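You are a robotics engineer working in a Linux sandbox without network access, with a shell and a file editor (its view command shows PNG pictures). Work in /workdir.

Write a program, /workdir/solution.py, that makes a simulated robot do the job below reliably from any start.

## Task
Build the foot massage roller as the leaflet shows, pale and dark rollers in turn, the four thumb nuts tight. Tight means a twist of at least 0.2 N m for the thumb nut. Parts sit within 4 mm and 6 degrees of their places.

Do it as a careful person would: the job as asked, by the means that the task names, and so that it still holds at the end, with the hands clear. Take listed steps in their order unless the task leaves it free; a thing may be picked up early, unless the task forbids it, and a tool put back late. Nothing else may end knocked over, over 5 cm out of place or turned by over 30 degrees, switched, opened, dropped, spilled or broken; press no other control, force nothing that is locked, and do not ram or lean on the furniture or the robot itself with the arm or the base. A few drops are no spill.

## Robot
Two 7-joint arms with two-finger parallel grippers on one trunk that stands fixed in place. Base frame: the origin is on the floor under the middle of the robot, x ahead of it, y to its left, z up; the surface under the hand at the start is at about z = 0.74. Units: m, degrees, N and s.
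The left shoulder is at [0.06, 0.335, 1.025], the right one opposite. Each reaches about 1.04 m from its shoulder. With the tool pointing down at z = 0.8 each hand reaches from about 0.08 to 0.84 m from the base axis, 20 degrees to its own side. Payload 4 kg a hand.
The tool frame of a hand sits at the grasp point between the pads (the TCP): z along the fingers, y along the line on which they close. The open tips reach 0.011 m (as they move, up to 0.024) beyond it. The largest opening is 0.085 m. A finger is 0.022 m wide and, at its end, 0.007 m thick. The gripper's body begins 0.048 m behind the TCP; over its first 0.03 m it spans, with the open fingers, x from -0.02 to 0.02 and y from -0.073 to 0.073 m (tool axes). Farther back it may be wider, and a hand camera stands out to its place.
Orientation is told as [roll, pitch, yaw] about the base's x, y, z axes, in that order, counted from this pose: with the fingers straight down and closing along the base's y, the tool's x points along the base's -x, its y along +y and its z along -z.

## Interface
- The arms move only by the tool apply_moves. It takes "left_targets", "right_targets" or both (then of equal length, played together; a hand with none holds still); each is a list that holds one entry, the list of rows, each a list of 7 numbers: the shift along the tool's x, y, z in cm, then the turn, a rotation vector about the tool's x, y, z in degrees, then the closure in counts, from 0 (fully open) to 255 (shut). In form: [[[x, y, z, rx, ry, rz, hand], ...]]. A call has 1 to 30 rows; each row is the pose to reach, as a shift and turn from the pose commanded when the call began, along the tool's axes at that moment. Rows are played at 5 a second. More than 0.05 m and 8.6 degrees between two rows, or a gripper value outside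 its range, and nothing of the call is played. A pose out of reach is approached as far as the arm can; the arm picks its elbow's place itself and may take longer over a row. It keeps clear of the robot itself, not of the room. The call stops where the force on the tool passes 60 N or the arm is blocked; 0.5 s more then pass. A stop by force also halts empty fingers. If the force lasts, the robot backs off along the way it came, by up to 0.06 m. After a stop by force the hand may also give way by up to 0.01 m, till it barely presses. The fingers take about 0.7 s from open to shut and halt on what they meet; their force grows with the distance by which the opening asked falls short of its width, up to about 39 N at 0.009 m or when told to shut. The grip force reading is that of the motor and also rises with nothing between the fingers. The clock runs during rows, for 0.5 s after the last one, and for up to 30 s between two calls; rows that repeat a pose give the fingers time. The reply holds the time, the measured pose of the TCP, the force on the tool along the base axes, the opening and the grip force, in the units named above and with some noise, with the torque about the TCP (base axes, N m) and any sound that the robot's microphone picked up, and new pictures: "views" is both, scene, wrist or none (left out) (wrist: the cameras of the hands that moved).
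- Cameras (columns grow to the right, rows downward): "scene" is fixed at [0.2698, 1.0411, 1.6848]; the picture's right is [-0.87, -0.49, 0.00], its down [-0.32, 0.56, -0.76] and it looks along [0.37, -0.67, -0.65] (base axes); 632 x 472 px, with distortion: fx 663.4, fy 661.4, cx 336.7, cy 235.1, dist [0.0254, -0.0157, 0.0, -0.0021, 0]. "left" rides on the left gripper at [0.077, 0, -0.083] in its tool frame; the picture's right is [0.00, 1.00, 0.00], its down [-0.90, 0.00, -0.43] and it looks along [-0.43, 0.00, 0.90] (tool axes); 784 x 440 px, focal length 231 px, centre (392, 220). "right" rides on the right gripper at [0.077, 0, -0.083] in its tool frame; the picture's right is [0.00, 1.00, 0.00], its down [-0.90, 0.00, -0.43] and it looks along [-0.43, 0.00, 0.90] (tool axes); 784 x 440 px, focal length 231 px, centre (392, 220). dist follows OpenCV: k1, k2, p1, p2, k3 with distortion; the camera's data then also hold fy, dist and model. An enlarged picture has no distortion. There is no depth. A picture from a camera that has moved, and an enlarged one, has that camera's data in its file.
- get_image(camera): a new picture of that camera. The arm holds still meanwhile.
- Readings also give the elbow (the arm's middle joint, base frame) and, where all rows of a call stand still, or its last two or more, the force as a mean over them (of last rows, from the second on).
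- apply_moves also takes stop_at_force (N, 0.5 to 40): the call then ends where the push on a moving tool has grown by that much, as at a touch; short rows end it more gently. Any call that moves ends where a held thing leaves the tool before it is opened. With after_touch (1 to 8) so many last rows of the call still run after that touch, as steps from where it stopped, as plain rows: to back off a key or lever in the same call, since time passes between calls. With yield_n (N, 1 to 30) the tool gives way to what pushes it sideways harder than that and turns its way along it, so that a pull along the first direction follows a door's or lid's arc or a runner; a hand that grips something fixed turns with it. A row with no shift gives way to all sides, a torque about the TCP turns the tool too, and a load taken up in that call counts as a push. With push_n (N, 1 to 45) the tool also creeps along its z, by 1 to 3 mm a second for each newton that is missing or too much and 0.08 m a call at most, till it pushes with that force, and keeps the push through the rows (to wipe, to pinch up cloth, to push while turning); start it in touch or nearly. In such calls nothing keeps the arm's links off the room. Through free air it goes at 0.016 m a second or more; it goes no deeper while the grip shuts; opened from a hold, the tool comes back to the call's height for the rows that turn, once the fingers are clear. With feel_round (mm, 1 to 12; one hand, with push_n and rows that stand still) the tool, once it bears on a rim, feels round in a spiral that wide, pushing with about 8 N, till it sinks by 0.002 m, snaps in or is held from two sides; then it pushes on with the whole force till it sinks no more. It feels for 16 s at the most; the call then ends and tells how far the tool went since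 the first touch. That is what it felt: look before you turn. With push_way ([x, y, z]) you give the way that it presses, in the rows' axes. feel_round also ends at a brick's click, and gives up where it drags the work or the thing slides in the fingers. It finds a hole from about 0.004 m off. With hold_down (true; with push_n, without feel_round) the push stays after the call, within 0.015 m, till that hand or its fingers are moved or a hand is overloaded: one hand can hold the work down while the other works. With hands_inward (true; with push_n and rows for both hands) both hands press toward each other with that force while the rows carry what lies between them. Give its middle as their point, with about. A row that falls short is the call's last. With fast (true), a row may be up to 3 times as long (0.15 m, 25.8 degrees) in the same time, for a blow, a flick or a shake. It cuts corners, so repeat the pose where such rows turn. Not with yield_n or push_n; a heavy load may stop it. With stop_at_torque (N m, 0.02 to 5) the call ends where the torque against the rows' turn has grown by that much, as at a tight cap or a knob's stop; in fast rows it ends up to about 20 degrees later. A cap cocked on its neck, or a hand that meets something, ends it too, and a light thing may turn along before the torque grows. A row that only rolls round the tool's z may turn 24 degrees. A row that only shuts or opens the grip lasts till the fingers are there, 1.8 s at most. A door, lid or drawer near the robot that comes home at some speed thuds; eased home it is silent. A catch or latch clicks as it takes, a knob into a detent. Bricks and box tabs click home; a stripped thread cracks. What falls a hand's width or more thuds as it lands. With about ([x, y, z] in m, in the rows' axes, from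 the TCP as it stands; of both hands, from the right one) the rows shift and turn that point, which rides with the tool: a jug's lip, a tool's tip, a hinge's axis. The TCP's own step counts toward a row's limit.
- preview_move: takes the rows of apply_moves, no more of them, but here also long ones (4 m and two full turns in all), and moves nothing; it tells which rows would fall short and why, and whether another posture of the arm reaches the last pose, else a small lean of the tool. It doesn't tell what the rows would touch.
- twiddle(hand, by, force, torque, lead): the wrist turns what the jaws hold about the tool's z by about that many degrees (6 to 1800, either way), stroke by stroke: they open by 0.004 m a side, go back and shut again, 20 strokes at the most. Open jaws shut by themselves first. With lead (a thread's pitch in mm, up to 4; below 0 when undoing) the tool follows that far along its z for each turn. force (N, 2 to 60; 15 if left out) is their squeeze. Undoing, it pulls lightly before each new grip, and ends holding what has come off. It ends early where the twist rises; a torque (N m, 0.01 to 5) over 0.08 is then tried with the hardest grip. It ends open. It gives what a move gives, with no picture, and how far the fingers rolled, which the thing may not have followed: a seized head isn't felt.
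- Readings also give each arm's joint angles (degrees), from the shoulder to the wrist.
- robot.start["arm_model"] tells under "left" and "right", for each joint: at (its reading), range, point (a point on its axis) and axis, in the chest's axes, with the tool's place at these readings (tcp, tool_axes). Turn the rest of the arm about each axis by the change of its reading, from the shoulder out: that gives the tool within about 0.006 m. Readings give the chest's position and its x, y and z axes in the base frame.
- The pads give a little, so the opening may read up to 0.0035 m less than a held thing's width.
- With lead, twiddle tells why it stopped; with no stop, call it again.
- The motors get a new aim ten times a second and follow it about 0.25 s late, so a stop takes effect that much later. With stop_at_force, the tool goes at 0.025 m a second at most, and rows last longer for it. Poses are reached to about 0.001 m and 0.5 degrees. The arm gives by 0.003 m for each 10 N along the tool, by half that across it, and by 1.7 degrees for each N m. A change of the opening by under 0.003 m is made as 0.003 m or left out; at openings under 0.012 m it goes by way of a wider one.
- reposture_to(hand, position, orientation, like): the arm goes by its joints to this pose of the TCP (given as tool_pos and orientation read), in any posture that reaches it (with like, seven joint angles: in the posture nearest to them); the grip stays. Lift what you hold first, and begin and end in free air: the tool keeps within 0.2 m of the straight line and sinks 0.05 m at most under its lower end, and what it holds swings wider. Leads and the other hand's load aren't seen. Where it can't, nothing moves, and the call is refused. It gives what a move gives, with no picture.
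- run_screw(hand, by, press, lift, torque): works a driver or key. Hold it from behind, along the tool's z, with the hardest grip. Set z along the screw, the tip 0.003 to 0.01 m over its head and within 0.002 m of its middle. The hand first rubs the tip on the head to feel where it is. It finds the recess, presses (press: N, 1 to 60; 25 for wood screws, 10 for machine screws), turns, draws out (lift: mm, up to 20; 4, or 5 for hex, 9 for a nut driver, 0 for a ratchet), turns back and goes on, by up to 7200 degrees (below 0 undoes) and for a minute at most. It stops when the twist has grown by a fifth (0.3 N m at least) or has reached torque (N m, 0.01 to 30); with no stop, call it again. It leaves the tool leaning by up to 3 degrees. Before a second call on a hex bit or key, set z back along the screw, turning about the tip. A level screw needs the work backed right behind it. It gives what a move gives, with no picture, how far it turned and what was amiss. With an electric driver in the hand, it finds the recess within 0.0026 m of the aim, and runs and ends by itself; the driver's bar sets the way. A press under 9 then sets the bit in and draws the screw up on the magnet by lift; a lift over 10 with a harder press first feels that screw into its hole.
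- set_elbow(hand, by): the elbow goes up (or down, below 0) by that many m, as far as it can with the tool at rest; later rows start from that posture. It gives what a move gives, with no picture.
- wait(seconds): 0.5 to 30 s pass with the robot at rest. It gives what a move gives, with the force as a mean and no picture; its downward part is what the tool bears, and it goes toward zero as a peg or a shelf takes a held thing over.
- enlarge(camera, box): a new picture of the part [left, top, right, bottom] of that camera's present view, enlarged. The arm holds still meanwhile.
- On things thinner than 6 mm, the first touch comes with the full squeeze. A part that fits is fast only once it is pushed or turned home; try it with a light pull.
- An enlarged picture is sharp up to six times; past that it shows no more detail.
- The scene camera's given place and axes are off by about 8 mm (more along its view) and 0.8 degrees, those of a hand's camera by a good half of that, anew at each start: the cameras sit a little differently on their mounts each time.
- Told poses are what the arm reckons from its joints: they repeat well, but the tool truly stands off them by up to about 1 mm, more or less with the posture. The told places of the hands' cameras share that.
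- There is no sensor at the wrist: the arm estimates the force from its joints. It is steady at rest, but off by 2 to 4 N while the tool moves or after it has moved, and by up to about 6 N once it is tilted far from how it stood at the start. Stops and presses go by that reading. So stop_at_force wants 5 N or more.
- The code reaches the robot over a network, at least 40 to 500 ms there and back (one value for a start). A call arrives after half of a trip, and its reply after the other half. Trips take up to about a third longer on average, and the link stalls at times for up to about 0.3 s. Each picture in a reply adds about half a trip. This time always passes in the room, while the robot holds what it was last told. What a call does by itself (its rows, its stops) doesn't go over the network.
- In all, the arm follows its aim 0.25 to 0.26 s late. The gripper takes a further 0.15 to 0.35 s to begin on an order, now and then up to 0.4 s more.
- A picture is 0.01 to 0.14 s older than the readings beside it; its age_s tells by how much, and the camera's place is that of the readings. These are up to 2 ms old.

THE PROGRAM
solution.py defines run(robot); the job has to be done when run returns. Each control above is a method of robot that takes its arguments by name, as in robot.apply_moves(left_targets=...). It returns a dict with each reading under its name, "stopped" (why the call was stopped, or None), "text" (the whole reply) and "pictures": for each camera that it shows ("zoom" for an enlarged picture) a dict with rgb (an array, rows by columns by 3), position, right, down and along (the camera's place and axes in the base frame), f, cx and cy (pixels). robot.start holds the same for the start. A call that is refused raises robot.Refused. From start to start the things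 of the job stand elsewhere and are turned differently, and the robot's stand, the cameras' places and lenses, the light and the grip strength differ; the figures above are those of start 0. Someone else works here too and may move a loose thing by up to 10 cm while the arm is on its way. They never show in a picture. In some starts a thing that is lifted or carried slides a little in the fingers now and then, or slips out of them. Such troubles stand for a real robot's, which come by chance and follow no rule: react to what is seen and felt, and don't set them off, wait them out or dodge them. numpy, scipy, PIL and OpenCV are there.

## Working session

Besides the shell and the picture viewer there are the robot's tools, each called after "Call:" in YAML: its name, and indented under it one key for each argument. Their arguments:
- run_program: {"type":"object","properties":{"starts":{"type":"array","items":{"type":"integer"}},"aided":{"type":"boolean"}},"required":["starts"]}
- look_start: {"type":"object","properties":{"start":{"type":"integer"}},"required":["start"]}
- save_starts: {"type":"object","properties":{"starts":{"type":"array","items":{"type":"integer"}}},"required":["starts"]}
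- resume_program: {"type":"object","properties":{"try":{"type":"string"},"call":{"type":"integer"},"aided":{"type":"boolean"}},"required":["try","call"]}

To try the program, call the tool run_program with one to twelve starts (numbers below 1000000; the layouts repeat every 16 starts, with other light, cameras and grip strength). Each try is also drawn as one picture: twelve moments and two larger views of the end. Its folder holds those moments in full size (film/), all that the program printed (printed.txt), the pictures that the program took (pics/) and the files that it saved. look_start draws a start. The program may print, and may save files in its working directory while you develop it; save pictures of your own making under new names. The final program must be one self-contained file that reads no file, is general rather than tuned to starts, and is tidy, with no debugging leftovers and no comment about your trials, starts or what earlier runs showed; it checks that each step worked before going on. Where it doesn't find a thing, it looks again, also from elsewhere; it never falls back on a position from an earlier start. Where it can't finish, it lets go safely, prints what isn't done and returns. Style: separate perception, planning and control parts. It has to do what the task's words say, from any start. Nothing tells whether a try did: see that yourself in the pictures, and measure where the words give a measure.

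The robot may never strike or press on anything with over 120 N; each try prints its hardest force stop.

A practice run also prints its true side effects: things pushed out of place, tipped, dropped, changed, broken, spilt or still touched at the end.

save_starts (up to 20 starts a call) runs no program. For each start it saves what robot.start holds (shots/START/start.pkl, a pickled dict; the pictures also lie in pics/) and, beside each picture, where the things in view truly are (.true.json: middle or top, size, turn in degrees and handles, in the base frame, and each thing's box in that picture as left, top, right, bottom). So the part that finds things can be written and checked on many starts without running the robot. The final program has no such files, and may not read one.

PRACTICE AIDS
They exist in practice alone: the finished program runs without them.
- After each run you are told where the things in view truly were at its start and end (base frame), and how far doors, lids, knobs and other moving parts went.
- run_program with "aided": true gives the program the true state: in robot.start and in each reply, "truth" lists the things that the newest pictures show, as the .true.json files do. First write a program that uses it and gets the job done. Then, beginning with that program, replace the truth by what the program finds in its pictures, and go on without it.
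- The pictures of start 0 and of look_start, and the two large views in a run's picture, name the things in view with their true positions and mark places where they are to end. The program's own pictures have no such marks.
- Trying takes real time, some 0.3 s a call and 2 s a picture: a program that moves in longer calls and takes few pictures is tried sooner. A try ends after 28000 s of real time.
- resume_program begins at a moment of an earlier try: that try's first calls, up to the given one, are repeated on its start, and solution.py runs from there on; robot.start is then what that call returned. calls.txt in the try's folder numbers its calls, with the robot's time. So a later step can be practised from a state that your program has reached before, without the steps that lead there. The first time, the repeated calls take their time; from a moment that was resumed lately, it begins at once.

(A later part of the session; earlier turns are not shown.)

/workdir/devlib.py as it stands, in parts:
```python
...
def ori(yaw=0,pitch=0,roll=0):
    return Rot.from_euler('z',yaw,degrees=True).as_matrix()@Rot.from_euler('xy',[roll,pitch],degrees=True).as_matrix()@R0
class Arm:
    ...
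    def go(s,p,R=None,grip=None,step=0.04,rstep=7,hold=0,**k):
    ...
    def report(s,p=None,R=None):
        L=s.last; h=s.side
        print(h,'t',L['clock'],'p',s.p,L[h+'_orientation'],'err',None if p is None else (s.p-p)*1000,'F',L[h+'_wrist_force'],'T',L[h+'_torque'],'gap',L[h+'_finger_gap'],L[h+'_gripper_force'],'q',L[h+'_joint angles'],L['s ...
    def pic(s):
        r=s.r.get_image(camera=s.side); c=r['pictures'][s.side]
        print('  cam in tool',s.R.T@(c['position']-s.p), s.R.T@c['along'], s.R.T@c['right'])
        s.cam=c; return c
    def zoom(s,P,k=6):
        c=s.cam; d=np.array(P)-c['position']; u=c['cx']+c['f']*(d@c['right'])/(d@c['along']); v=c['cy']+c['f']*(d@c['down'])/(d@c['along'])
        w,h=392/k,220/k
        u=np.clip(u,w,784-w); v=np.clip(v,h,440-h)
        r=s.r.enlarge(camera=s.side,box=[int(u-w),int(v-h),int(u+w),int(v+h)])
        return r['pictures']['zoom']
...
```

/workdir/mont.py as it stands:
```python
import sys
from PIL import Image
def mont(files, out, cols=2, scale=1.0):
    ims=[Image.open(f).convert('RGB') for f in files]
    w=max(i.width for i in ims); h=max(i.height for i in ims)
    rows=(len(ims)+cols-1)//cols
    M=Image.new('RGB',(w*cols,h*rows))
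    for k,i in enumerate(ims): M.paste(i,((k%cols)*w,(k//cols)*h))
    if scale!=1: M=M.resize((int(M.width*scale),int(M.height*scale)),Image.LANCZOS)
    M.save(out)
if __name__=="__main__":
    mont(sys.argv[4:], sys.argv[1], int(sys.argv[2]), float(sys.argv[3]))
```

Call:
run_program:
  starts: [0]
  aided: true

```text
start 0: the program ran to its end; ended at 39 s after 35 calls; force stops 0; side effects: none; picture: runs/003_start0/film.png
truly, at the start (base frame, m): roller base middle [0.767, 0.057, 0.775], turned -82.0 degrees; notched bar middle [0.675, 0.272, 0.755], turned -2.0 degrees; top rail middle [0.735, 0.387, 0.746], turned 1.0 degrees; notched bar middle [0.678, 0.333, 0.755], turned -1.0 degrees; top rail middle [0.72, 0.475, 0.746], turned -10.0 degrees; ribbed roller middle [0.714, -0.171, 0.762], turned -68.0 degrees; studded roller middle [0.771, -0.31, 0.762], turned -68.0 degrees; ribbed roller middle [0.733, -0.217, 0.762], turned -68.0 degrees; studded roller middle [0.789, -0.356, 0.762], turned -68.0 degrees; ribbed roller middle [0.752, -0.264, 0.762], turned -68.0 degrees; thumb nut middle [0.594, 0.151, 0.747], turned -168.0 degrees; thumb nut middle [0.632, 0.067, 0.747], turned 177.0 degrees; thumb nut middle [0.604, 0.01, 0.747], turned -162.0 degrees; thumb nut middle [0.545, 0.075, 0.747], turned -159.0 degrees; roller rest middle [0.752, -0.264, 0.746], turned -68.0 degrees
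truly, at the end (base frame, m): roller base middle [0.767, 0.057, 0.775], turned -82.0 degrees; notched bar middle [0.675, 0.272, 0.755], turned -2.0 degrees; top rail middle [0.735, 0.387, 0.746], turned 1.0 degrees; notched bar middle [0.678, 0.333, 0.755], turned -1.0 degrees; top rail middle [0.72, 0.475, 0.746], turned -10.0 degrees; ribbed roller middle [0.714, -0.171, 0.762], turned -68.0 degrees; studded roller middle [0.771, -0.31, 0.762], turned -68.0 degrees; ribbed roller middle [0.733, -0.217, 0.762], turned -68.0 degrees; studded roller middle [0.789, -0.356, 0.762], turned -68.0 degrees; ribbed roller middle [0.752, -0.264, 0.762], turned -68.0 degrees; thumb nut middle [0.657, 0.225, 0.747], turned -174.0 degrees; thumb nut middle [0.632, 0.067, 0.747], turned 177.0 degrees; thumb nut middle [0.604, 0.01, 0.747], turned -162.0 degrees; thumb nut middle [0.545, 0.075, 0.747], turned -159.0 degrees; roller rest middle [0.752, -0.264, 0.746], turned -68.0 degrees
8, 154.0] None
  cam in tool [ 0.0773  0.0012 -0.0834] [-0.431  -0.0009  0.9024] [0.0001 1.     0.0011]
left t 14.5 p [0.6602 0.3993 0.8202] [-0.2, 0.0, -0.2] err [ 0.2 -0.7  0.2] F [-1.8, 1.1, 0.6] T [-0.26, -0.15, -0.07] gap 0.0853 0.0 q [-21.3, 56.2, -32.0, 66.9, 29.0, 64.5, 169.0] None
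  cam in tool [ 0.0783  0.001  -0.0828] [-0.4312  0.0034  0.9023] [ 0.0001  1.     -0.0036]
left t 18.3 p [0.6    0.3295 0.9012] [-0.4, -0.3, 80.2] err [ 0.  -0.5  1.2] F [-0.3, 2.2, 1.0] T [-0.32, 0.19, -0.12] gap 0.0853 0.0 q [-8.5, 39.2, -15.1, 79.1, 11.0, 62.7, 91.4] None
left t 20.0 p [0.5991 0.2607 0.8094] [0.2, -24.8, 87.9] err [-0.9  0.7 -0.6] F [-0.5, 0.5, 1.1] T [-0.13, 0.18, -0.15] gap 0.0853 0.1 q [21.3, 51.1, 1.8, 78.1, 25.3, 61.6, 57.8] None
  cam in tool [ 0.076   0.0008 -0.0824] [-0.4304 -0.0005  0.9027] [-0.0009  1.      0.    ]
left t 24.0 p [0.6003 0.2009 0.9493] [0.0, 0.2, -0.2] err [ 0.3  0.9 -0.7] F [1.2, 1.4, -0.7] T [-0.06, 0.31, -0.04] gap 0.0853 0.1 q [-3.7, 42.2, -34.1, 69.5, 22.9, 75.0, 150.9] None
left t 26.4 p [0.6602 0.1776 0.8304] [-0.1, -35.1, 0.3] err [ 0.2 -0.4  0.4] F [0.3, 0.6, 0.4] T [-0.24, 0.26, -0.21] gap 0.0853 0.0 q [30.4, 41.1, 15.8, 105.9, 62.3, 2.1, 96.6] None
  cam in tool [ 0.0777  0.0007 -0.0831] [-0.4312 -0.0006  0.9023] [-0.0006  1.      0.0003]
left t 29.6 p [0.5501 0.2993 1.0014] [0.0, -0.2, -0.2] err [ 0.1 -0.7  1.4] F [0.8, 1.1, 2.2] T [-0.18, 0.27, 0.01] gap 0.0853 0.0 q [-20.5, 32.3, -40.9, 79.0, 21.2, 76.2, 159.3] None
right t 31.7 p [ 0.6811 -0.1697  0.85  ] [0.2, 0.1, 19.8] err [1.1 0.3 0. ] F [-1.1, 0.7, 1.0] T [-0.02, -0.11, 0.26] gap 0.0853 0.0 q [-3.7, 65.0, -54.3, 52.9, 48.0, 80.5, 162.5] None
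  cam in tool [ 0.0778  0.0016 -0.0827] [-0.4308 -0.002   0.9024] [0.0025 1.     0.0034]
right t 35.3 p [ 0.6189 -0.2093  0.8002] [0.0, -34.9, 22.1] err [-1.1  0.7  0.2] F [-0.5, -0.6, 0.9] T [0.16, -0.07, 0.17] gap 0.0853 0.1 q [-24.8, 53.9, -49.8, 114.8, 118.5, 28.0, 90.8] None
  cam in tool [ 0.0767  0.0002 -0.0831] [-0.431   0.0004  0.9024] [-0.0003  1.     -0.0005]
right t 38.8 p [ 0.5492 -0.3001  0.9999] [0.3, -0.6, 0.2] err [-0.8 -0.1 -0.1] F [-0.3, 1.1, -0.3] T [-0.28, 0.05, 0.16] gap 0.0853 0.1 q [-31.4, 41.7, -66.9, 79.4, 38.2, 82.5, 146.0] None
right hand would fall short: row 1 (row 1: joint 4 at its end (1 is at the shoulder); short by 0.12 m and 0.0 degrees; no clear posture reaches the last pose from here; it does with the tool turned by [0.0, -30.0, 0.0] degrees about the base axes)
24.226807832717896
```

```bash
cd /workdir; ls runs; cat runs/$(ls runs | tail -1)/printed.txt; ls runs/$(ls runs | tail -1)/pics/*.png | xargs -n1 basename | tr '\n' ' '
```

```text
002_start0
003_start0
dict_keys(['stopped', 'text', 'taken', 'truth', 'pictures'])
left t 2.6 p [0.5941 0.151  0.8271] [0.0, 0.1, -0.1] err [0.1 0.  0.1] F [0.4, 1.2, 1.1] T [-0.18, 0.24, 0.05] gap 0.0853 0.1 q [4.4, 49.7, -26.7, 77.3, 23.7, 58.5, 144.8] None
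  cam in tool [ 0.0781  0.001  -0.0824] [-0.4314  0.0008  0.9022] [ 0.0006  1.     -0.0006]
{'position': array([0.5162, 0.1519, 0.9096]), 'right': array([0.0011, 1.    , 0.0005]), 'down': array([ 0.9025, -0.0011,  0.4308]), 'along': array([ 0.4308, -0.0001, -0.9025]), 'f': 1375.5, 'cx': 403.9, 'cy': 220.0, 'age_s': 0.129} (440, 784, 3)
left t 4.2 p [0.5938 0.1511 0.827 ] [0.0, 0.0, 0.0] err [-0.2  0.1  0. ] F [0.3, 1.4, 0.8] T [-0.12, 0.16, 0.02] gap 0.0853 0.0 q [4.4, 49.6, -26.7, 77.6, 23.7, 58.3, 144.6] None
  cam in tool [ 0.0777  0.0008 -0.0827] [-0.4308 -0.0001  0.9025] [-0.001   1.     -0.0004]
left t 7.2 p [0.5339 0.1508 0.7817] [0.0, -34.9, 0.0] err [-0.1 -0.2 -0.3] F [-1.2, 0.3, 1.5] T [-0.13, 0.19, -0.1] gap 0.0853 0.0 q [63.1, 49.5, 46.2, 127.2, 37.3, -21.2, 103.1] None
  cam in tool [ 0.0772  0.0011 -0.0836] [-0.4309  0.0007  0.9024] [-0.0008  1.     -0.0011]
left t 10.4 p [0.5497 0.2704 0.8706] [0.1, -0.4, -0.2] err [-0.3  0.4  0.6] F [0.4, 0.8, 1.0] T [-0.18, 0.26, 0.08] gap 0.0853 0.0 q [-13.8, 39.8, -33.9, 91.4, 25.6, 56.3, 151.9] None
left t 11.9 p [0.6198 0.2722 0.8184] [0.0, 0.3, 0.3] err [-0.2  0.2 -1.6] F [-0.7, 0.8, 1.4] T [-0.21, 0.12, -0.06] gap 0.0853 0.0 q [-10.4, 51.5, -31.1, 77.5, 28.1, 58.8, 154.0] None
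  cam in tool [ 0.0773  0.0012 -0.0834] [-0.431  -0.0009  0.9024] [0.0001 1.     0.0011]
left t 14.5 p [0.6602 0.3993 0.8202] [-0.2, 0.0, -0.2] err [ 0.2 -0.7  0.2] F [-1.8, 1.1, 0.6] T [-0.26, -0.15, -0.07] gap 0.0853 0.0 q [-21.3, 56.2, -32.0, 66.9, 29.0, 64.5, 169.0] None
  cam in tool [ 0.0783  0.001  -0.0828] [-0.4312  0.0034  0.9023] [ 0.0001  1.     -0.0036]
left t 18.3 p [0.6    0.3295 0.9012] [-0.4, -0.3, 80.2] err [ 0.  -0.5  1.2] F [-0.3, 2.2, 1.0] T [-0.32, 0.19, -0.12] gap 0.0853 0.0 q [-8.5, 39.2, -15.1, 79.1, 11.0, 62.7, 91.4] None
left t 20.0 p [0.5991 0.2607 0.8094] [0.2, -24.8, 87.9] err [-0.9  0.7 -0.6] F [-0.5, 0.5, 1.1] T [-0.13, 0.18, -0.15] gap 0.0853 0.1 q [21.3, 51.1, 1.8, 78.1, 25.3, 61.6, 57.8] None
  cam in tool [ 0.076   0.0008 -0.0824] [-0.4304 -0.0005  0.9027] [-0.0009  1.      0.    ]
left t 24.0 p [0.6003 0.2009 0.9493] [0.0, 0.2, -0.2] err [ 0.3  0.9 -0.7] F [1.2, 1.4, -0.7] T [-0.06, 0.31, -0.04] gap 0.0853 0.1 q [-3.7, 42.2, -34.1, 69.5, 22.9, 75.0, 150.9] None
left t 26.4 p [0.6602 0.1776 0.8304] [-0.1, -35.1, 0.3] err [ 0.2 -0.4  0.4] F [0.3, 0.6, 0.4] T [-0.24, 0.26, -0.21] gap 0.0853 0.0 q [30.4, 41.1, 15.8, 105.9, 62.3, 2.1, 96.6] None
  cam in tool [ 0.0777  0.0007 -0.0831] [-0.4312 -0.0006  0.9023] [-0.0006  1.      0.0003]
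left t 29.6 p [0.5501 0.2993 1.0014] [0.0, -0.2, -0.2] err [ 0.1 -0.7  1.4] F [0.8, 1.1, 2.2] T [-0.18, 0.27, 0.01] gap 0.0853 0.0 q [-20.5, 32.3, -40.9, 79.0, 21.2, 76.2, 159.3] None
right t 31.7 p [ 0.6811 -0.1697  0.85  ] [0.2, 0.1, 19.8] err [1.1 0.3 0. ] F [-1.1, 0.7, 1.0] T [-0.02, -0.11, 0.26] gap 0.0853 0.0 q [-3.7, 65.0, -54.3, 52.9, 48.0, 80.5, 162.5] None
  cam in tool [ 0.0778  0.0016 -0.0827] [-0.4308 -0.002   0.9024] [0.0025 1.     0.0034]
right t 35.3 p [ 0.6189 -0.2093  0.8002] [0.0, -34.9, 22.1] err [-1.1  0.7  0.2] F [-0.5, -0.6, 0.9] T [0.16, -0.07, 0.17] gap 0.0853 0.1 q [-24.8, 53.9, -49.8, 114.8, 118.5, 28.0, 90.8] None
  cam in tool [ 0.0767  0.0002 -0.0831] [-0.431   0.0004  0.9024] [-0.0003  1.     -0.0005]
right t 38.8 p [ 0.5492 -0.3001  0.9999] [0.3, -0.6, 0.2] err [-0.8 -0.1 -0.1] F [-0.3, 1.1, -0.3] T [-0.28, 0.05, 0.16] gap 0.0853 0.1 q [-31.4, 41.7, -66.9, 79.4, 38.2, 82.5, 146.0] None
right hand would fall short: row 1 (row 1: joint 4 at its end (1 is at the shoulder); short by 0.12 m and 0.0 degrees; no clear posture reaches the last pose from here; it does with the tool turned by [0.0, -30.0, 0.0] degrees about the base axes)
24.226807832717896
000_left.png 000_right.png 000_scene.png 001_left.png 003_left.png 004_zoom.png 006_left.png 009_left.png 010_zoom.png 013_left.png 014_zoom.png 016_zoom.png 018_left.png 019_zoom.png 023_left.png 024_zoom.png 028_left.png 029_zoom.png 033_right.png 034_zoom.png 035_zoom.png 038_right.png 039_zoom.png 
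```

```bash
cd /workdir; P=runs/003_start0/pics; python3 mont.py tmp/a.png 2 1 $P/013_left.png $P/014_zoom.png $P/018_left.png $P/019_zoom.png $P/023_left.png $P/024_zoom.png; python3 mont.py tmp/b.png 2 1 $P/028_left.png $P/029_zoom.png $P/033_right.png $P/034_zoom.png $P/035_zoom.png $P/039_zoom.png; cat runs/003_start0/calls.txt | head -12; cat $P/013_left.json
```

```text
1 0.2 s get_image
2 2.6 s apply_moves
3 2.8 s get_image
4 3.2 s enlarge
5 4.2 s apply_moves
6 4.5 s get_image
7 7.2 s apply_moves
8 7.5 s get_image
9 7.8 s enlarge
10 10.4 s apply_moves
11 11.9 s apply_moves
12 12.1 s get_image
{"position": [0.5429, 0.273, 0.9022], "right": [-0.0053, 1.0, -0.0011], "down": [0.9046, 0.0053, 0.4263], "along": [0.4263, 0.0013, -0.9046], "f": 231.3, "cx": 392.0, "cy": 220.0, "age_s": 0.129}
```

View /workdir/tmp/a.png

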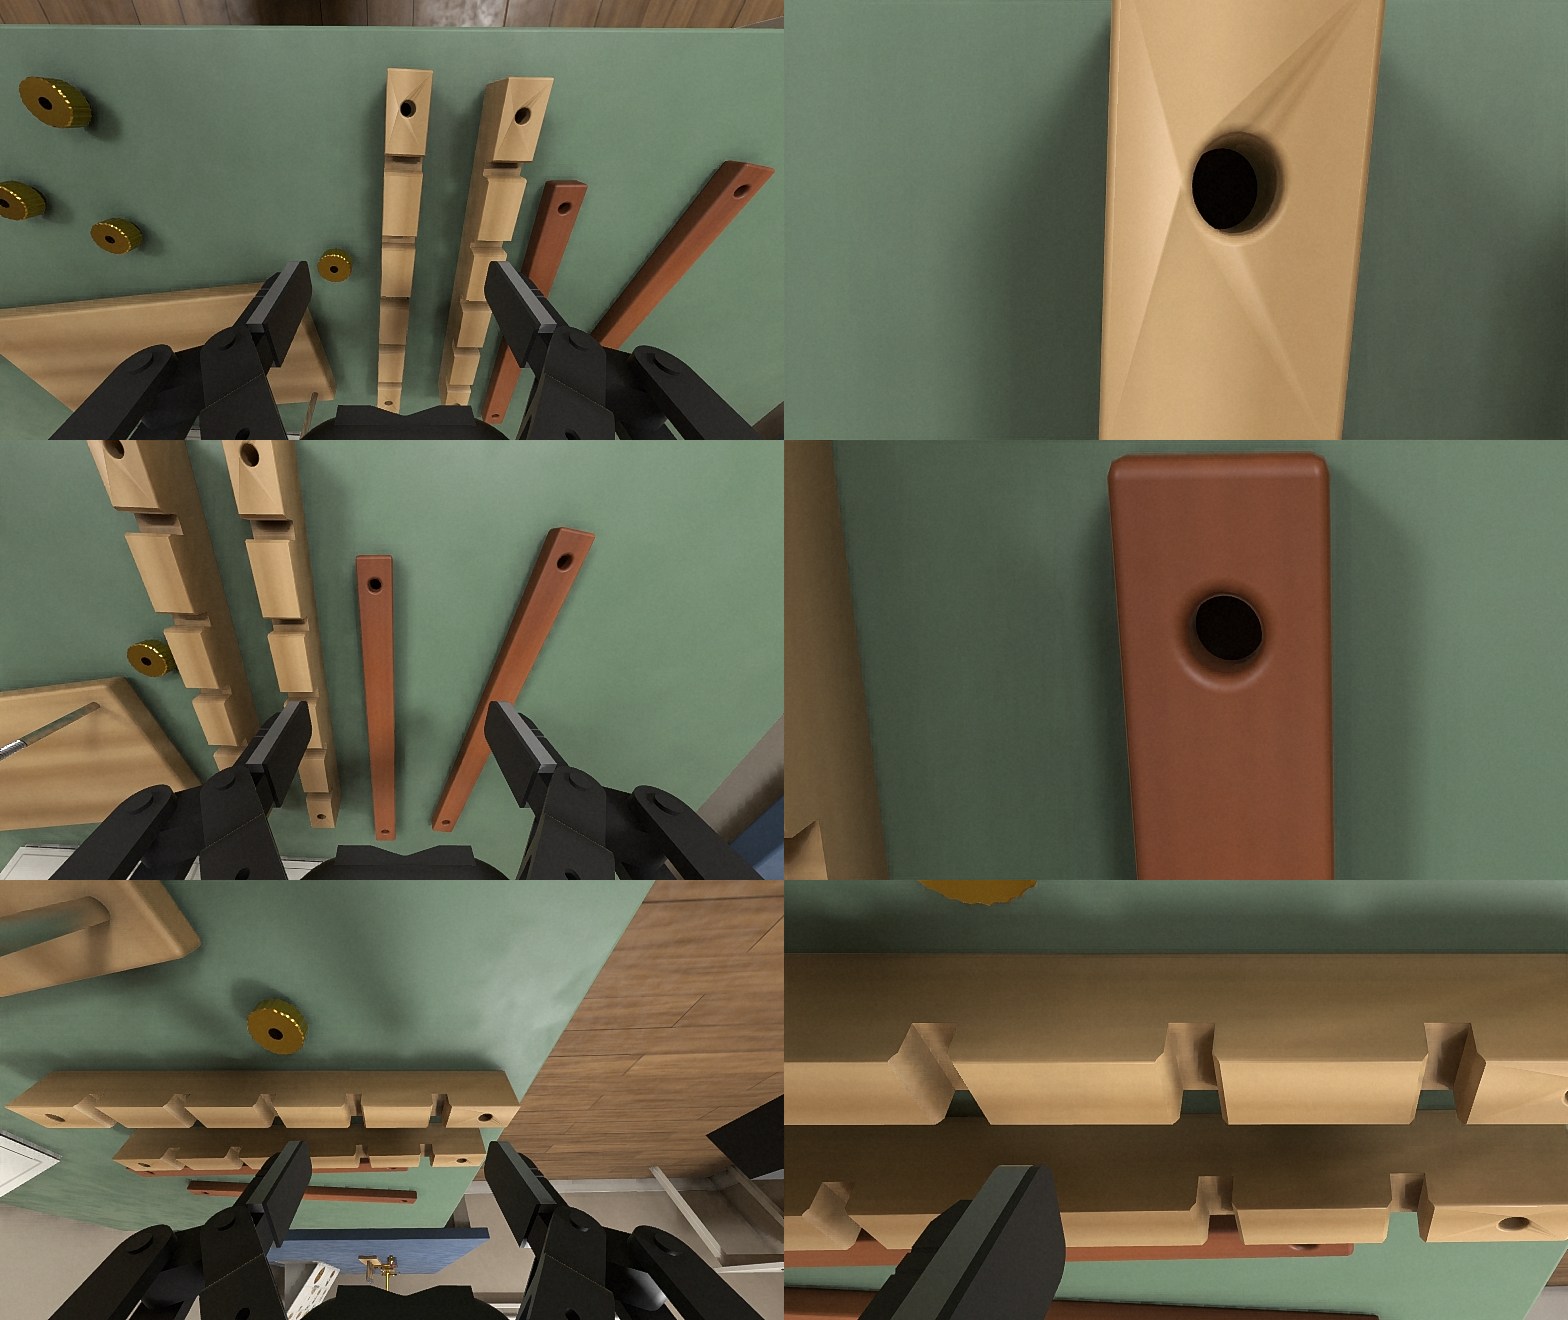

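View /workdir/tmp/b.png

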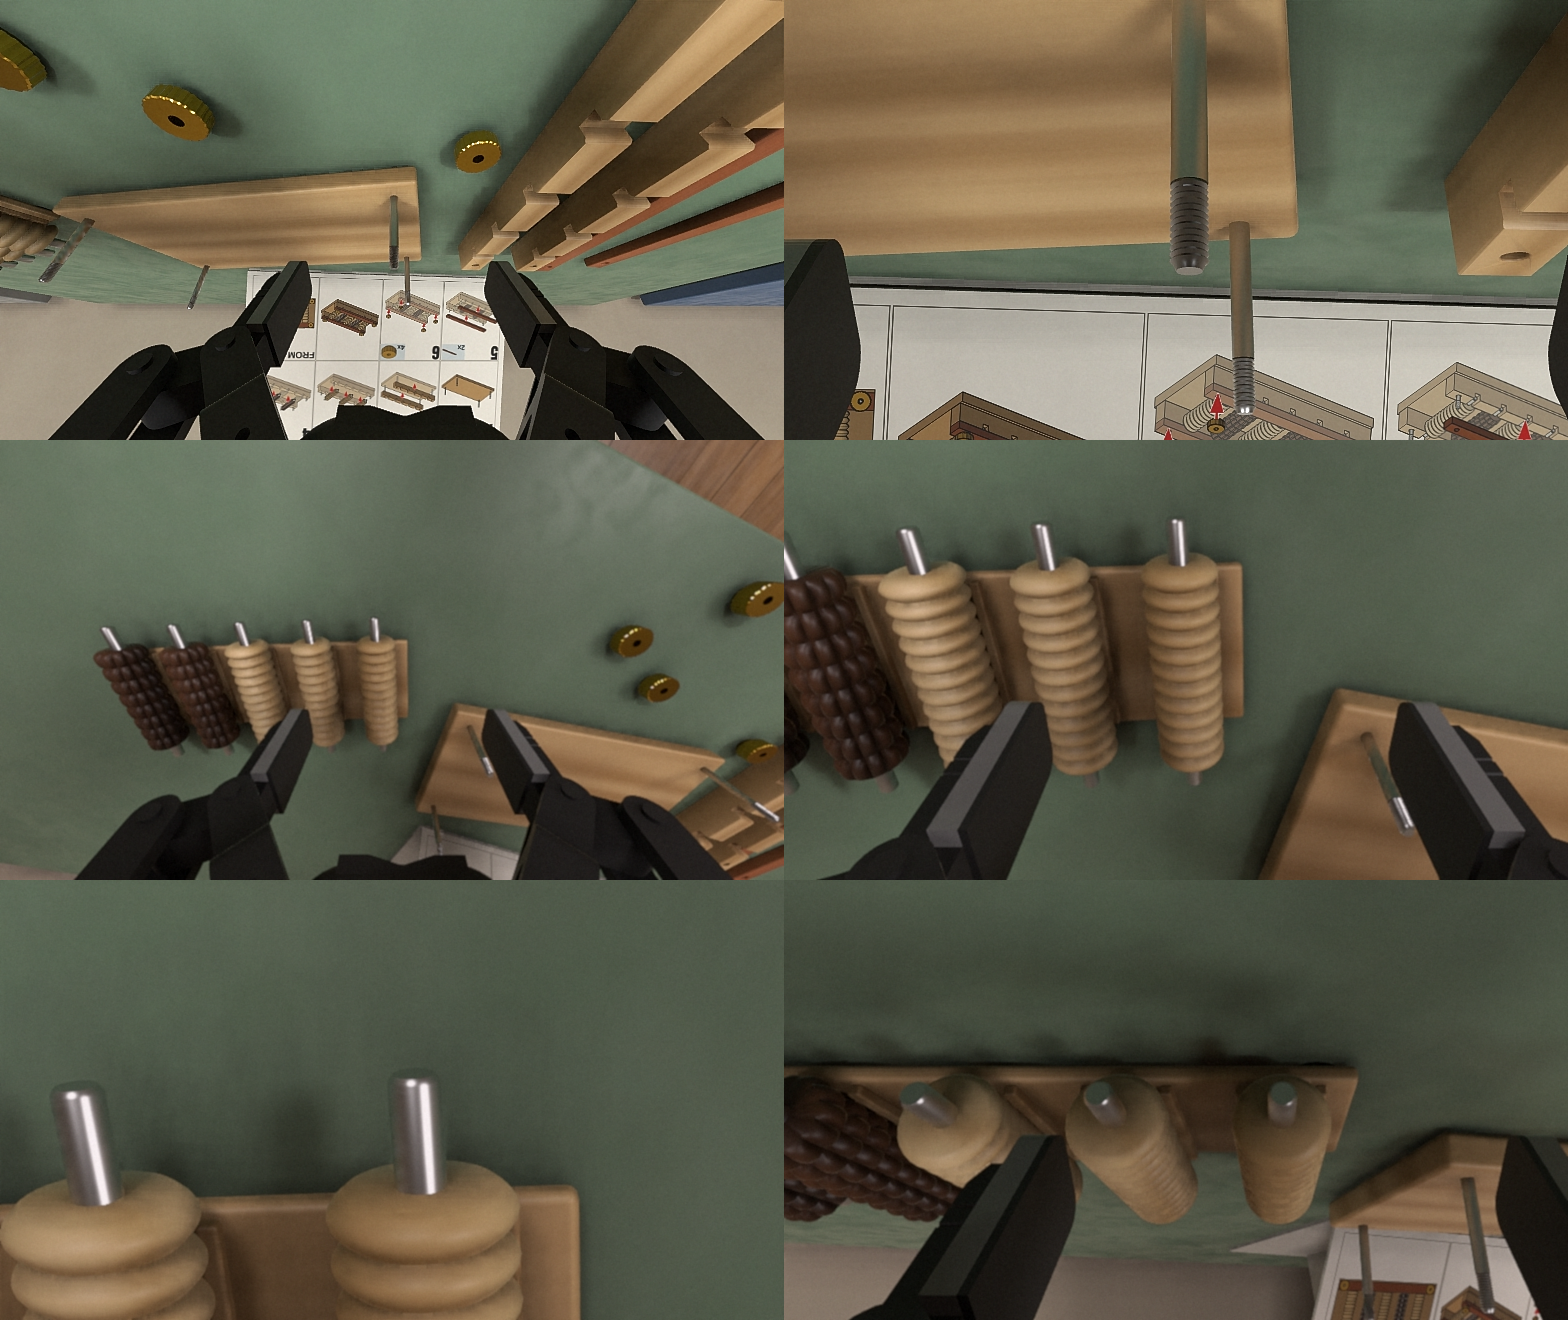

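```bash
cd /workdir; cat > exp.py <<'EOF'
def run(robot):
    L=Arm(robot,'left'); Rr=Arm(robot,'right')
    data=[]
    def shot(A,p,R,zooms=()):
        A.go(p,R); A.go(p,R,hold=1)
        w=robot.wait(seconds=0.5); A.last=w; A.report()
        c=A.pic(); 
        data.append(dict(side=A.side,cam=c,p=A.p,R=A.R,q=w[A.side+'_joint angles'],truth=robot.get_image(camera='scene')['truth'] if len(data)%6==0 else None,zooms=[A.zoom(P,k) for P,k in zooms]))
    Rr.go([0.4,-0.45,1.05],ori(0))
    for p,R in [([0.68,0.33,0.92],ori(0)),([0.68,0.33,0.92],ori(45)),([0.68,0.33,0.92],ori(90)),([0.68,0.33,0.92],ori(135)),([0.68,0.33,0.92],ori(175)),
                ([0.66,0.2,0.88],ori(140)),([0.66,0.2,0.88],ori(90)),([0.66,0.2,0.88],ori(45)),([0.66,0.2,0.88],ori(0)),([0.72,0.2,0.90],ori(0,-20)),([0.78,0.33,0.90],ori(0,-25)),([0.62,0.33,0.86],ori(0)),([0.62,0.33,0.86],ori(0,15)),([0.7,0.1,0.92],ori(0,-10)),([0.7,0.1,0.90],ori(45,-10,-10))]:
        shot(L,p,R,[(np.array(p)*[1,1,0]+[0,0,0.76],2)])
    L.go([0.4,0.45,1.05],ori(0))
    for p,R in [([0.68,-0.25,0.92],ori(0)),([0.68,-0.25,0.92],ori(-45)),([0.68,-0.25,0.92],ori(-90)),([0.68,-0.25,0.92],ori(-135)),
                ([0.64,-0.1,0.88],ori(-120)),([0.64,-0.1,0.88],ori(-60)),([0.64,-0.1,0.88],ori(0)),([0.72,-0.05,0.90],ori(10,-20)),([0.76,-0.26,0.88],ori(22,-15))]:
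        shot(Rr,p,R,[(np.array(p)*[1,1,0]+[0,0,0.76],2)])
    pickle.dump(data,open('data.pkl','wb'))
EOF
cat devlib.py exp.py > solution.py
```

```text
(no output)
```

Call:
run_program:
  starts: [0]
  aided: true

```text
start 0: the program ran to its end; ended at 133 s after 126 calls; force stops 0; side effects: none; picture: runs/004_start0/film.png
truly, at the start (base frame, m): roller base middle [0.767, 0.057, 0.775], turned -82.0 degrees; notched bar middle [0.675, 0.272, 0.755], turned -2.0 degrees; top rail middle [0.735, 0.387, 0.746], turned 1.0 degrees; notched bar middle [0.678, 0.333, 0.755], turned -1.0 degrees; top rail middle [0.72, 0.475, 0.746], turned -10.0 degrees; ribbed roller middle [0.714, -0.171, 0.762], turned -68.0 degrees; studded roller middle [0.771, -0.31, 0.762], turned -68.0 degrees; ribbed roller middle [0.733, -0.217, 0.762], turned -68.0 degrees; studded roller middle [0.789, -0.356, 0.762], turned -68.0 degrees; ribbed roller middle [0.752, -0.264, 0.762], turned -68.0 degrees; thumb nut middle [0.594, 0.151, 0.747], turned -168.0 degrees; thumb nut middle [0.632, 0.067, 0.747], turned 177.0 degrees; thumb nut middle [0.604, 0.01, 0.747], turned -162.0 degrees; thumb nut middle [0.545, 0.075, 0.747], turned -159.0 degrees; roller rest middle [0.752, -0.264, 0.746], turned -68.0 degrees
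truly, at the end (base frame, m): roller base middle [0.767, 0.057, 0.775], turned -82.0 degrees; notched bar middle [0.675, 0.272, 0.755], turned -2.0 degrees; top rail middle [0.735, 0.387, 0.746], turned 1.0 degrees; notched bar middle [0.678, 0.333, 0.755], turned -1.0 degrees; top rail middle [0.72, 0.475, 0.746], turned -10.0 degrees; ribbed roller middle [0.714, -0.171, 0.762], turned -68.0 degrees; studded roller middle [0.771, -0.31, 0.762], turned -68.0 degrees; ribbed roller middle [0.733, -0.217, 0.762], turned -68.0 degrees; studded roller middle [0.789, -0.356, 0.762], turned -68.0 degrees; ribbed roller middle [0.752, -0.264, 0.762], turned -68.0 degrees; thumb nut middle [0.594, 0.151, 0.747], turned -168.0 degrees; thumb nut middle [0.632, 0.067, 0.747], turned 177.0 degrees; thumb nut middle [0.604, 0.01, 0.747], turned -162.0 degrees; thumb nut middle [0.545, 0.075, 0.747], turned -159.0 degrees; roller rest middle [0.752, -0.264, 0.746], turned -68.0 degrees
.4] F [0.1, 1.7, -1.1] T [-0.42, 0.1, -0.02] gap 0.0853 0.1 q [2.7, 59.7, -50.9, 56.6, 42.8, 79.7, 76.2] None
right t 115.0 p [ 0.6397 -0.0995  0.8791] [0.0, -0.3, -60.5] err [-0.3  0.5 -0.9] F [0.5, 1.3, -0.5] T [-0.21, 0.02, 0.02] gap 0.0853 0.0 q [3.1, 59.6, -50.5, 57.0, 42.9, 79.5, 75.1] None
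right t 116.2 p [ 0.6399 -0.0996  0.8793] [0.1, -0.3, -60.5] err None F [0.6, 1.4, -0.5] T [-0.22, 0.03, 0.03] gap 0.0853 0.0 q [3.1, 59.6, -50.5, 57.0, 42.9, 79.5, 75.2] None
  cam in tool [ 0.0775  0.     -0.0833] [-0.43    0.0001  0.9029] [-0.0001  1.     -0.0001]
right t 119.6 p [ 0.6396 -0.1005  0.8796] [0.2, 0.0, 0.3] err [-0.4 -0.5 -0.4] F [0.4, -0.4, -0.1] T [-0.02, 0.13, 0.13] gap 0.0853 0.1 q [0.4, 63.0, -60.8, 56.8, 51.4, 83.3, 132.6] None
right t 120.8 p [ 0.6403 -0.0998  0.8802] [0.2, 0.0, 0.2] err [0.3 0.2 0.2] F [0.2, 0.5, -0.7] T [-0.21, 0.05, 0.18] gap 0.0853 0.0 q [0.6, 63.0, -60.7, 56.5, 51.4, 83.3, 132.5] None
right t 122.0 p [ 0.6403 -0.0998  0.8803] [0.2, 0.0, 0.2] err None F [0.1, 0.5, -0.7] T [-0.21, 0.04, 0.18] gap 0.0853 0.0 q [0.6, 63.0, -60.7, 56.5, 51.4, 83.3, 132.5] None
  cam in tool [ 0.0772  0.0007 -0.0833] [-0.4312  0.      0.9023] [-0.0001  1.     -0.    ]
right t 124.2 p [ 0.7195 -0.0493  0.8996] [-0.3, -19.4, 10.1] err [-0.5  0.7 -0.4] F [-0.5, 0.4, -0.6] T [0.0, 0.04, 0.13] gap 0.0853 0.0 q [4.3, 61.2, -57.8, 58.3, 62.4, 67.7, 135.3] None
right t 125.4 p [ 0.7208 -0.0508  0.9007] [0.0, -20.2, 9.9] err [ 0.8 -0.8  0.7] F [-2.0, 0.0, 0.2] T [0.01, -0.15, 0.17] gap 0.0853 0.1 q [3.7, 60.8, -57.8, 59.6, 62.8, 66.5, 134.5] None
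right t 126.6 p [ 0.7207 -0.0508  0.9003] [0.0, -20.2, 9.9] err None F [-2.0, 0.0, 0.2] T [0.01, -0.15, 0.17] gap 0.0853 0.1 q [3.7, 60.8, -57.8, 59.5, 62.8, 66.5, 134.5] None
  cam in tool [ 0.0765  0.0007 -0.0833] [-0.4297 -0.      0.903 ] [0.0001 1.     0.0001]
right t 129.5 p [ 0.7589 -0.2593  0.8796] [0.0, -15.1, 21.9] err [-1.1  0.7 -0.4] F [0.2, 1.4, -1.3] T [-0.15, -0.06, 0.16] gap 0.0853 0.0 q [-18.2, 65.8, -65.4, 56.9, 59.1, 69.7, 169.6] None
right t 130.6 p [ 0.7603 -0.2609  0.88  ] [0.0, -15.2, 21.8] err [ 0.3 -0.9  0. ] F [0.0, 0.2, -0.7] T [-0.09, -0.08, 0.12] gap 0.0853 0.0 q [-18.2, 65.8, -65.4, 56.7, 59.1, 69.7, 169.7] None
right t 131.9 p [ 0.7603 -0.2609  0.8802] [0.0, -15.3, 21.9] err None F [-0.1, 0.2, -0.7] T [-0.12, -0.07, 0.1] gap 0.0853 0.0 q [-18.3, 65.8, -65.4, 56.8, 59.1, 69.6, 169.7] None
  cam in tool [ 0.0765  0.0009 -0.0833] [-0.4301 -0.0013  0.9028] [-0.0009  0.9999  0.0009]
```

```bash
cd /workdir; D=runs/$(ls runs | tail -1); ls $D; grep -B3 "cam in" $D/printed.txt | sed -e 's/ F .* q / q /' | cut -c1-150 | head -44; grep "cam in" $D/printed.txt | tail -14
```

```text
calls.txt
data.pkl
film
film.png
pics
printed.txt
solution.py
left t 5.2 p [0.6801 0.3303 0.9199] [-0.1, 0.1, 0.0] err [ 0.1  0.3 -0.1] q [-10.7, 51.3, -26.7, 54.3, 20.8, 78.6, 168.9] None
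left t 6.3 p [0.6797 0.3299 0.9201] [0.0, 0.0, 0.0] err [-0.3 -0.1  0.1] q [-10.7, 51.0, -26.7, 54.8, 20.9, 78.2, 168.8] None
left t 7.5 p [0.6797 0.3299 0.9201] [0.0, 0.0, 0.0] err None q [-10.7, 51.0, -26.7, 54.8, 20.9, 78.2, 168.8] None
  cam in tool [ 0.0777  0.0009 -0.0826] [-0.4309  0.0002  0.9024] [-0.0009  1.     -0.0006]
left t 10.7 p [0.6802 0.3289 0.9201] [0.1, 0.0, 45.0] err [ 0.2 -1.1  0.1] q [-7.0, 49.8, -17.3, 54.7, 13.6, 77.2, 127.6] None
left t 11.8 p [0.68   0.3304 0.9203] [0.1, -0.1, 44.9] err [0.  0.4 0.3] q [-7.2, 49.7, -17.4, 54.8, 13.6, 77.2, 127.8] None
left t 13.0 p [0.68   0.3304 0.9202] [0.1, 0.0, 44.9] err None q [-7.2, 49.7, -17.4, 54.8, 13.6, 77.2, 127.8] None
  cam in tool [ 0.0767  0.0014 -0.0826] [-0.4314 -0.0008  0.9022] [-0.0011  1.      0.0003]
left t 15.9 p [0.6801 0.33   0.9199] [-0.3, 0.0, 90.1] err [ 0.1  0.  -0.1] q [-3.4, 48.6, -7.9, 55.6, 6.1, 75.9, 86.6] None
left t 17.0 p [0.6802 0.3303 0.9198] [0.1, 0.2, 90.0] err [ 0.2  0.3 -0.2] q [-3.6, 49.0, -8.0, 54.8, 6.0, 76.7, 86.9] None
left t 18.2 p [0.6802 0.3303 0.9198] [0.1, 0.2, 90.0] err None q [-3.6, 49.0, -8.0, 54.8, 6.0, 76.7, 86.9] None
  cam in tool [ 0.0759  0.0006 -0.0826] [-0.4306 -0.0002  0.9026] [-0.001   1.     -0.0002]
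left t 21.1 p [0.6795 0.3307 0.9199] [0.0, 0.1, 135.2] err [-0.5  0.7 -0.1] q [1.3, 48.1, 3.5, 55.9, -2.8, 76.0, 46.5] None
left t 22.2 p [0.6801 0.3294 0.9201] [-0.1, 0.1, 135.0] err [ 0.1 -0.6  0.1] q [1.4, 48.2, 3.5, 55.6, -2.7, 76.1, 46.6] None
left t 23.4 p [0.6802 0.3295 0.9201] [-0.1, 0.1, 135.0] err None q [1.4, 48.2, 3.5, 55.6, -2.7, 76.1, 46.6] None
  cam in tool [ 0.0756 -0.0004 -0.083 ] [-0.4302  0.0004  0.9027] [ 0.0009  1.0001 -0.0001]
left t 26.1 p [0.6795 0.3302 0.9201] [0.0, -0.2, 174.8] err [-0.5  0.2  0.1] q [4.8, 48.5, 11.9, 55.4, -9.0, 77.0, 10.4] None
left t 27.3 p [0.6806 0.3299 0.9195] [-0.1, -0.2, 175.1] err [ 0.6 -0.1 -0.5] q [4.8, 48.7, 11.9, 55.2, -9.1, 77.1, 10.0] None
left t 28.5 p [0.6807 0.3299 0.9199] [-0.1, -0.2, 175.1] err None q [4.8, 48.7, 11.9, 55.2, -9.1, 77.1, 10.0] None
  cam in tool [ 0.076  -0.0011 -0.0827] [-0.4299  0.0005  0.9029] [-0.0001  1.0001 -0.0005]
left t 31.2 p [0.6598 0.2009 0.8795] [-0.4, -0.1, 139.9] err [-0.2  0.9 -0.5] q [13.8, 49.2, 3.5, 61.4, -2.4, 69.4, 29.5] None
left t 32.3 p [0.6599 0.1986 0.88  ] [0.2, 0.2, 140.0] err [-0.1 -1.4  0. ] q [13.5, 49.2, 3.2, 61.2, -2.9, 69.6, 29.6] None
left t 33.5 p [0.6599 0.1988 0.8799] [0.2, 0.2, 140.0] err None q [13.5, 49.2, 3.2, 61.2, -2.9, 69.6, 29.6] None
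  cam in tool [ 0.0758 -0.0001 -0.083 ] [-0.4305 -0.0003  0.9026] [-0.0008  1.     -0.    ]
left t 36.5 p [0.66   0.2007 0.8803] [-0.1, 0.1, 89.8] err [0.  0.7 0.3] q [8.1, 49.7, -8.8, 60.9, 7.0, 69.7, 74.0] None
left t 37.6 p [0.6598 0.1998 0.8798] [-0.1, 0.1, 90.0] err [-0.2 -0.2 -0.2] q [8.2, 49.8, -8.8, 60.9, 7.0, 69.7, 73.7] None
left t 38.9 p [0.6599 0.1999 0.8801] [-0.1, 0.1, 90.0] err None q [8.2, 49.7, -8.8, 61.0, 7.0, 69.7, 73.7] None
  cam in tool [ 0.0761  0.0007 -0.083 ] [-0.4299 -0.0003  0.9029] [-0.0005  1.      0.0001]
left t 42.2 p [0.6602 0.2    0.8797] [0.2, 0.1, 45.1] err [ 0.2  0.  -0.3] q [4.5, 51.0, -17.5, 60.1, 14.3, 71.0, 114.4] None
left t 43.4 p [0.6603 0.1998 0.8802] [0.2, 0.0, 45.2] err [ 0.3 -0.2  0.2] q [4.6, 50.9, -17.4, 60.1, 14.3, 71.0, 114.2] None
left t 44.6 p [0.6603 0.1999 0.8801] [0.2, 0.0, 45.2] err None q [4.6, 50.9, -17.4, 60.1, 14.3, 71.0, 114.2] None
  cam in tool [ 0.0766  0.0011 -0.083 ] [-0.4303  0.0004  0.9027] [ 0.      1.     -0.0004]
left t 47.4 p [0.6594 0.2002 0.8795] [0.0, -0.1, -0.1] err [-0.6  0.2 -0.5] q [0.2, 52.4, -27.9, 60.6, 23.0, 71.8, 154.5] None
left t 48.5 p [0.6604 0.1994 0.8808] [0.1, -0.1, 0.0] err [ 0.4 -0.6  0.8] q [0.4, 52.4, -27.8, 60.3, 23.0, 72.1, 154.3] None
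left t 49.8 p [0.6604 0.1995 0.8806] [0.1, -0.1, 0.1] err None q [0.3, 52.4, -27.8, 60.3, 23.0, 72.1, 154.3] None
  cam in tool [ 0.0779  0.0008 -0.0829] [-0.431  -0.0003  0.9024] [-0.0008  1.      0.    ]
left t 51.9 p [0.7199 0.1996 0.9004] [0.0, -19.9, -0.3] err [-0.1 -0.4  0.4] q [0.4, 45.9, -24.7, 72.5, 30.7, 48.2, 147.7] None
left t 53.0 p [0.7198 0.2    0.9001] [0.0, -19.9, 0.2] err [-0.2  0.   0.1] q [0.6, 45.8, -24.4, 72.6, 30.7, 48.1, 147.0] None
left t 54.2 p [0.7197 0.2    0.8999] [0.0, -19.9, 0.2] err None q [0.6, 45.9, -24.4, 72.6, 30.7, 48.1, 147.0] None
  cam in tool [ 0.0775  0.0011 -0.083 ] [-0.4305 -0.0008  0.9026] [-0.0005  1.      0.0007]
left t 56.5 p [0.7804 0.3296 0.8999] [-0.4, -25.0, 0.1] err [ 0.4 -0.4 -0.1] q [-13.5, 49.9, -27.9, 67.8, 31.0, 43.5, 160.7] None
left t 57.7 p [0.7802 0.331  0.8999] [0.5, -25.3, -0.1] err [ 0.2  1.  -0.1] q [-13.0, 49.4, -27.1, 68.5, 31.7, 42.9, 159.9] None
left t 59.0 p [0.7802 0.331  0.8998] [0.5, -25.3, -0.1] err None q [-13.0, 49.5, -27.1, 68.5, 31.7, 42.9, 159.9] None
  cam in tool [ 0.0777  0.0011 -0.0834] [-0.4297 -0.0004  0.903 ] [-0.0005  1.      0.0002]
  cam in tool [ 0.0777  0.0011 -0.0834] [-0.4297 -0.0004  0.903 ] [-0.0005  1.      0.0002]
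  cam in tool [ 0.0777  0.0008 -0.0828] [-0.4309  0.0002  0.9025] [0.0003 1.     0.0001]
  cam in tool [ 0.0775  0.0008 -0.0826] [-0.4312 -0.0001  0.9022] [0.0001 1.     0.0001]
  cam in tool [ 0.0776  0.0009 -0.083 ] [-0.4306  0.0001  0.9026] [-0.0004  1.     -0.0002]
  cam in tool [ 0.077   0.0014 -0.0829] [-0.431  -0.0009  0.9024] [-0.0011  1.      0.0005]
  cam in tool [ 0.0775  0.0005 -0.0831] [-0.4309  0.0003  0.9024] [ 0.0001  1.     -0.0002]
  cam in tool [ 0.0774  0.0003 -0.0836] [-0.4295  0.0007  0.9032] [ 0.0001  1.     -0.0005]
  cam in tool [ 0.0777  0.0001 -0.0833] [-0.4291 -0.0005  0.9033] [-0.0005  1.      0.0004]
  cam in tool [ 0.0773 -0.0007 -0.0832] [-0.4293 -0.0012  0.9032] [-0.0007  1.      0.0009]
  cam in tool [ 0.0775 -0.0003 -0.0833] [-0.4305  0.0006  0.9026] [-0.0005  1.     -0.0008]
  cam in tool [ 0.0775  0.     -0.0833] [-0.43    0.0001  0.9029] [-0.0001  1.     -0.0001]
  cam in tool [ 0.0772  0.0007 -0.0833] [-0.4312  0.      0.9023] [-0.0001  1.     -0.    ]
  cam in tool [ 0.0765  0.0007 -0.0833] [-0.4297 -0.      0.903 ] [0.0001 1.     0.0001]
  cam in tool [ 0.0765  0.0009 -0.0833] [-0.4301 -0.0013  0.9028] [-0.0009  0.9999  0.0009]
```

```bash
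cd /workdir; cat > tmp/v.py <<'EOF'
import pickle, numpy as np
from PIL import Image
D=pickle.load(open('runs/004_start0/data.pkl','rb'))
ims=[D[i]['cam']['rgb'] for i in (0,2,6,9,13,15,19,22)]
Image.fromarray(np.vstack([np.hstack(ims[i:i+2]) for i in range(0,8,2)])).save('tmp/a.png')
EOF
python3 tmp/v.py
```

```text
(no output)
```

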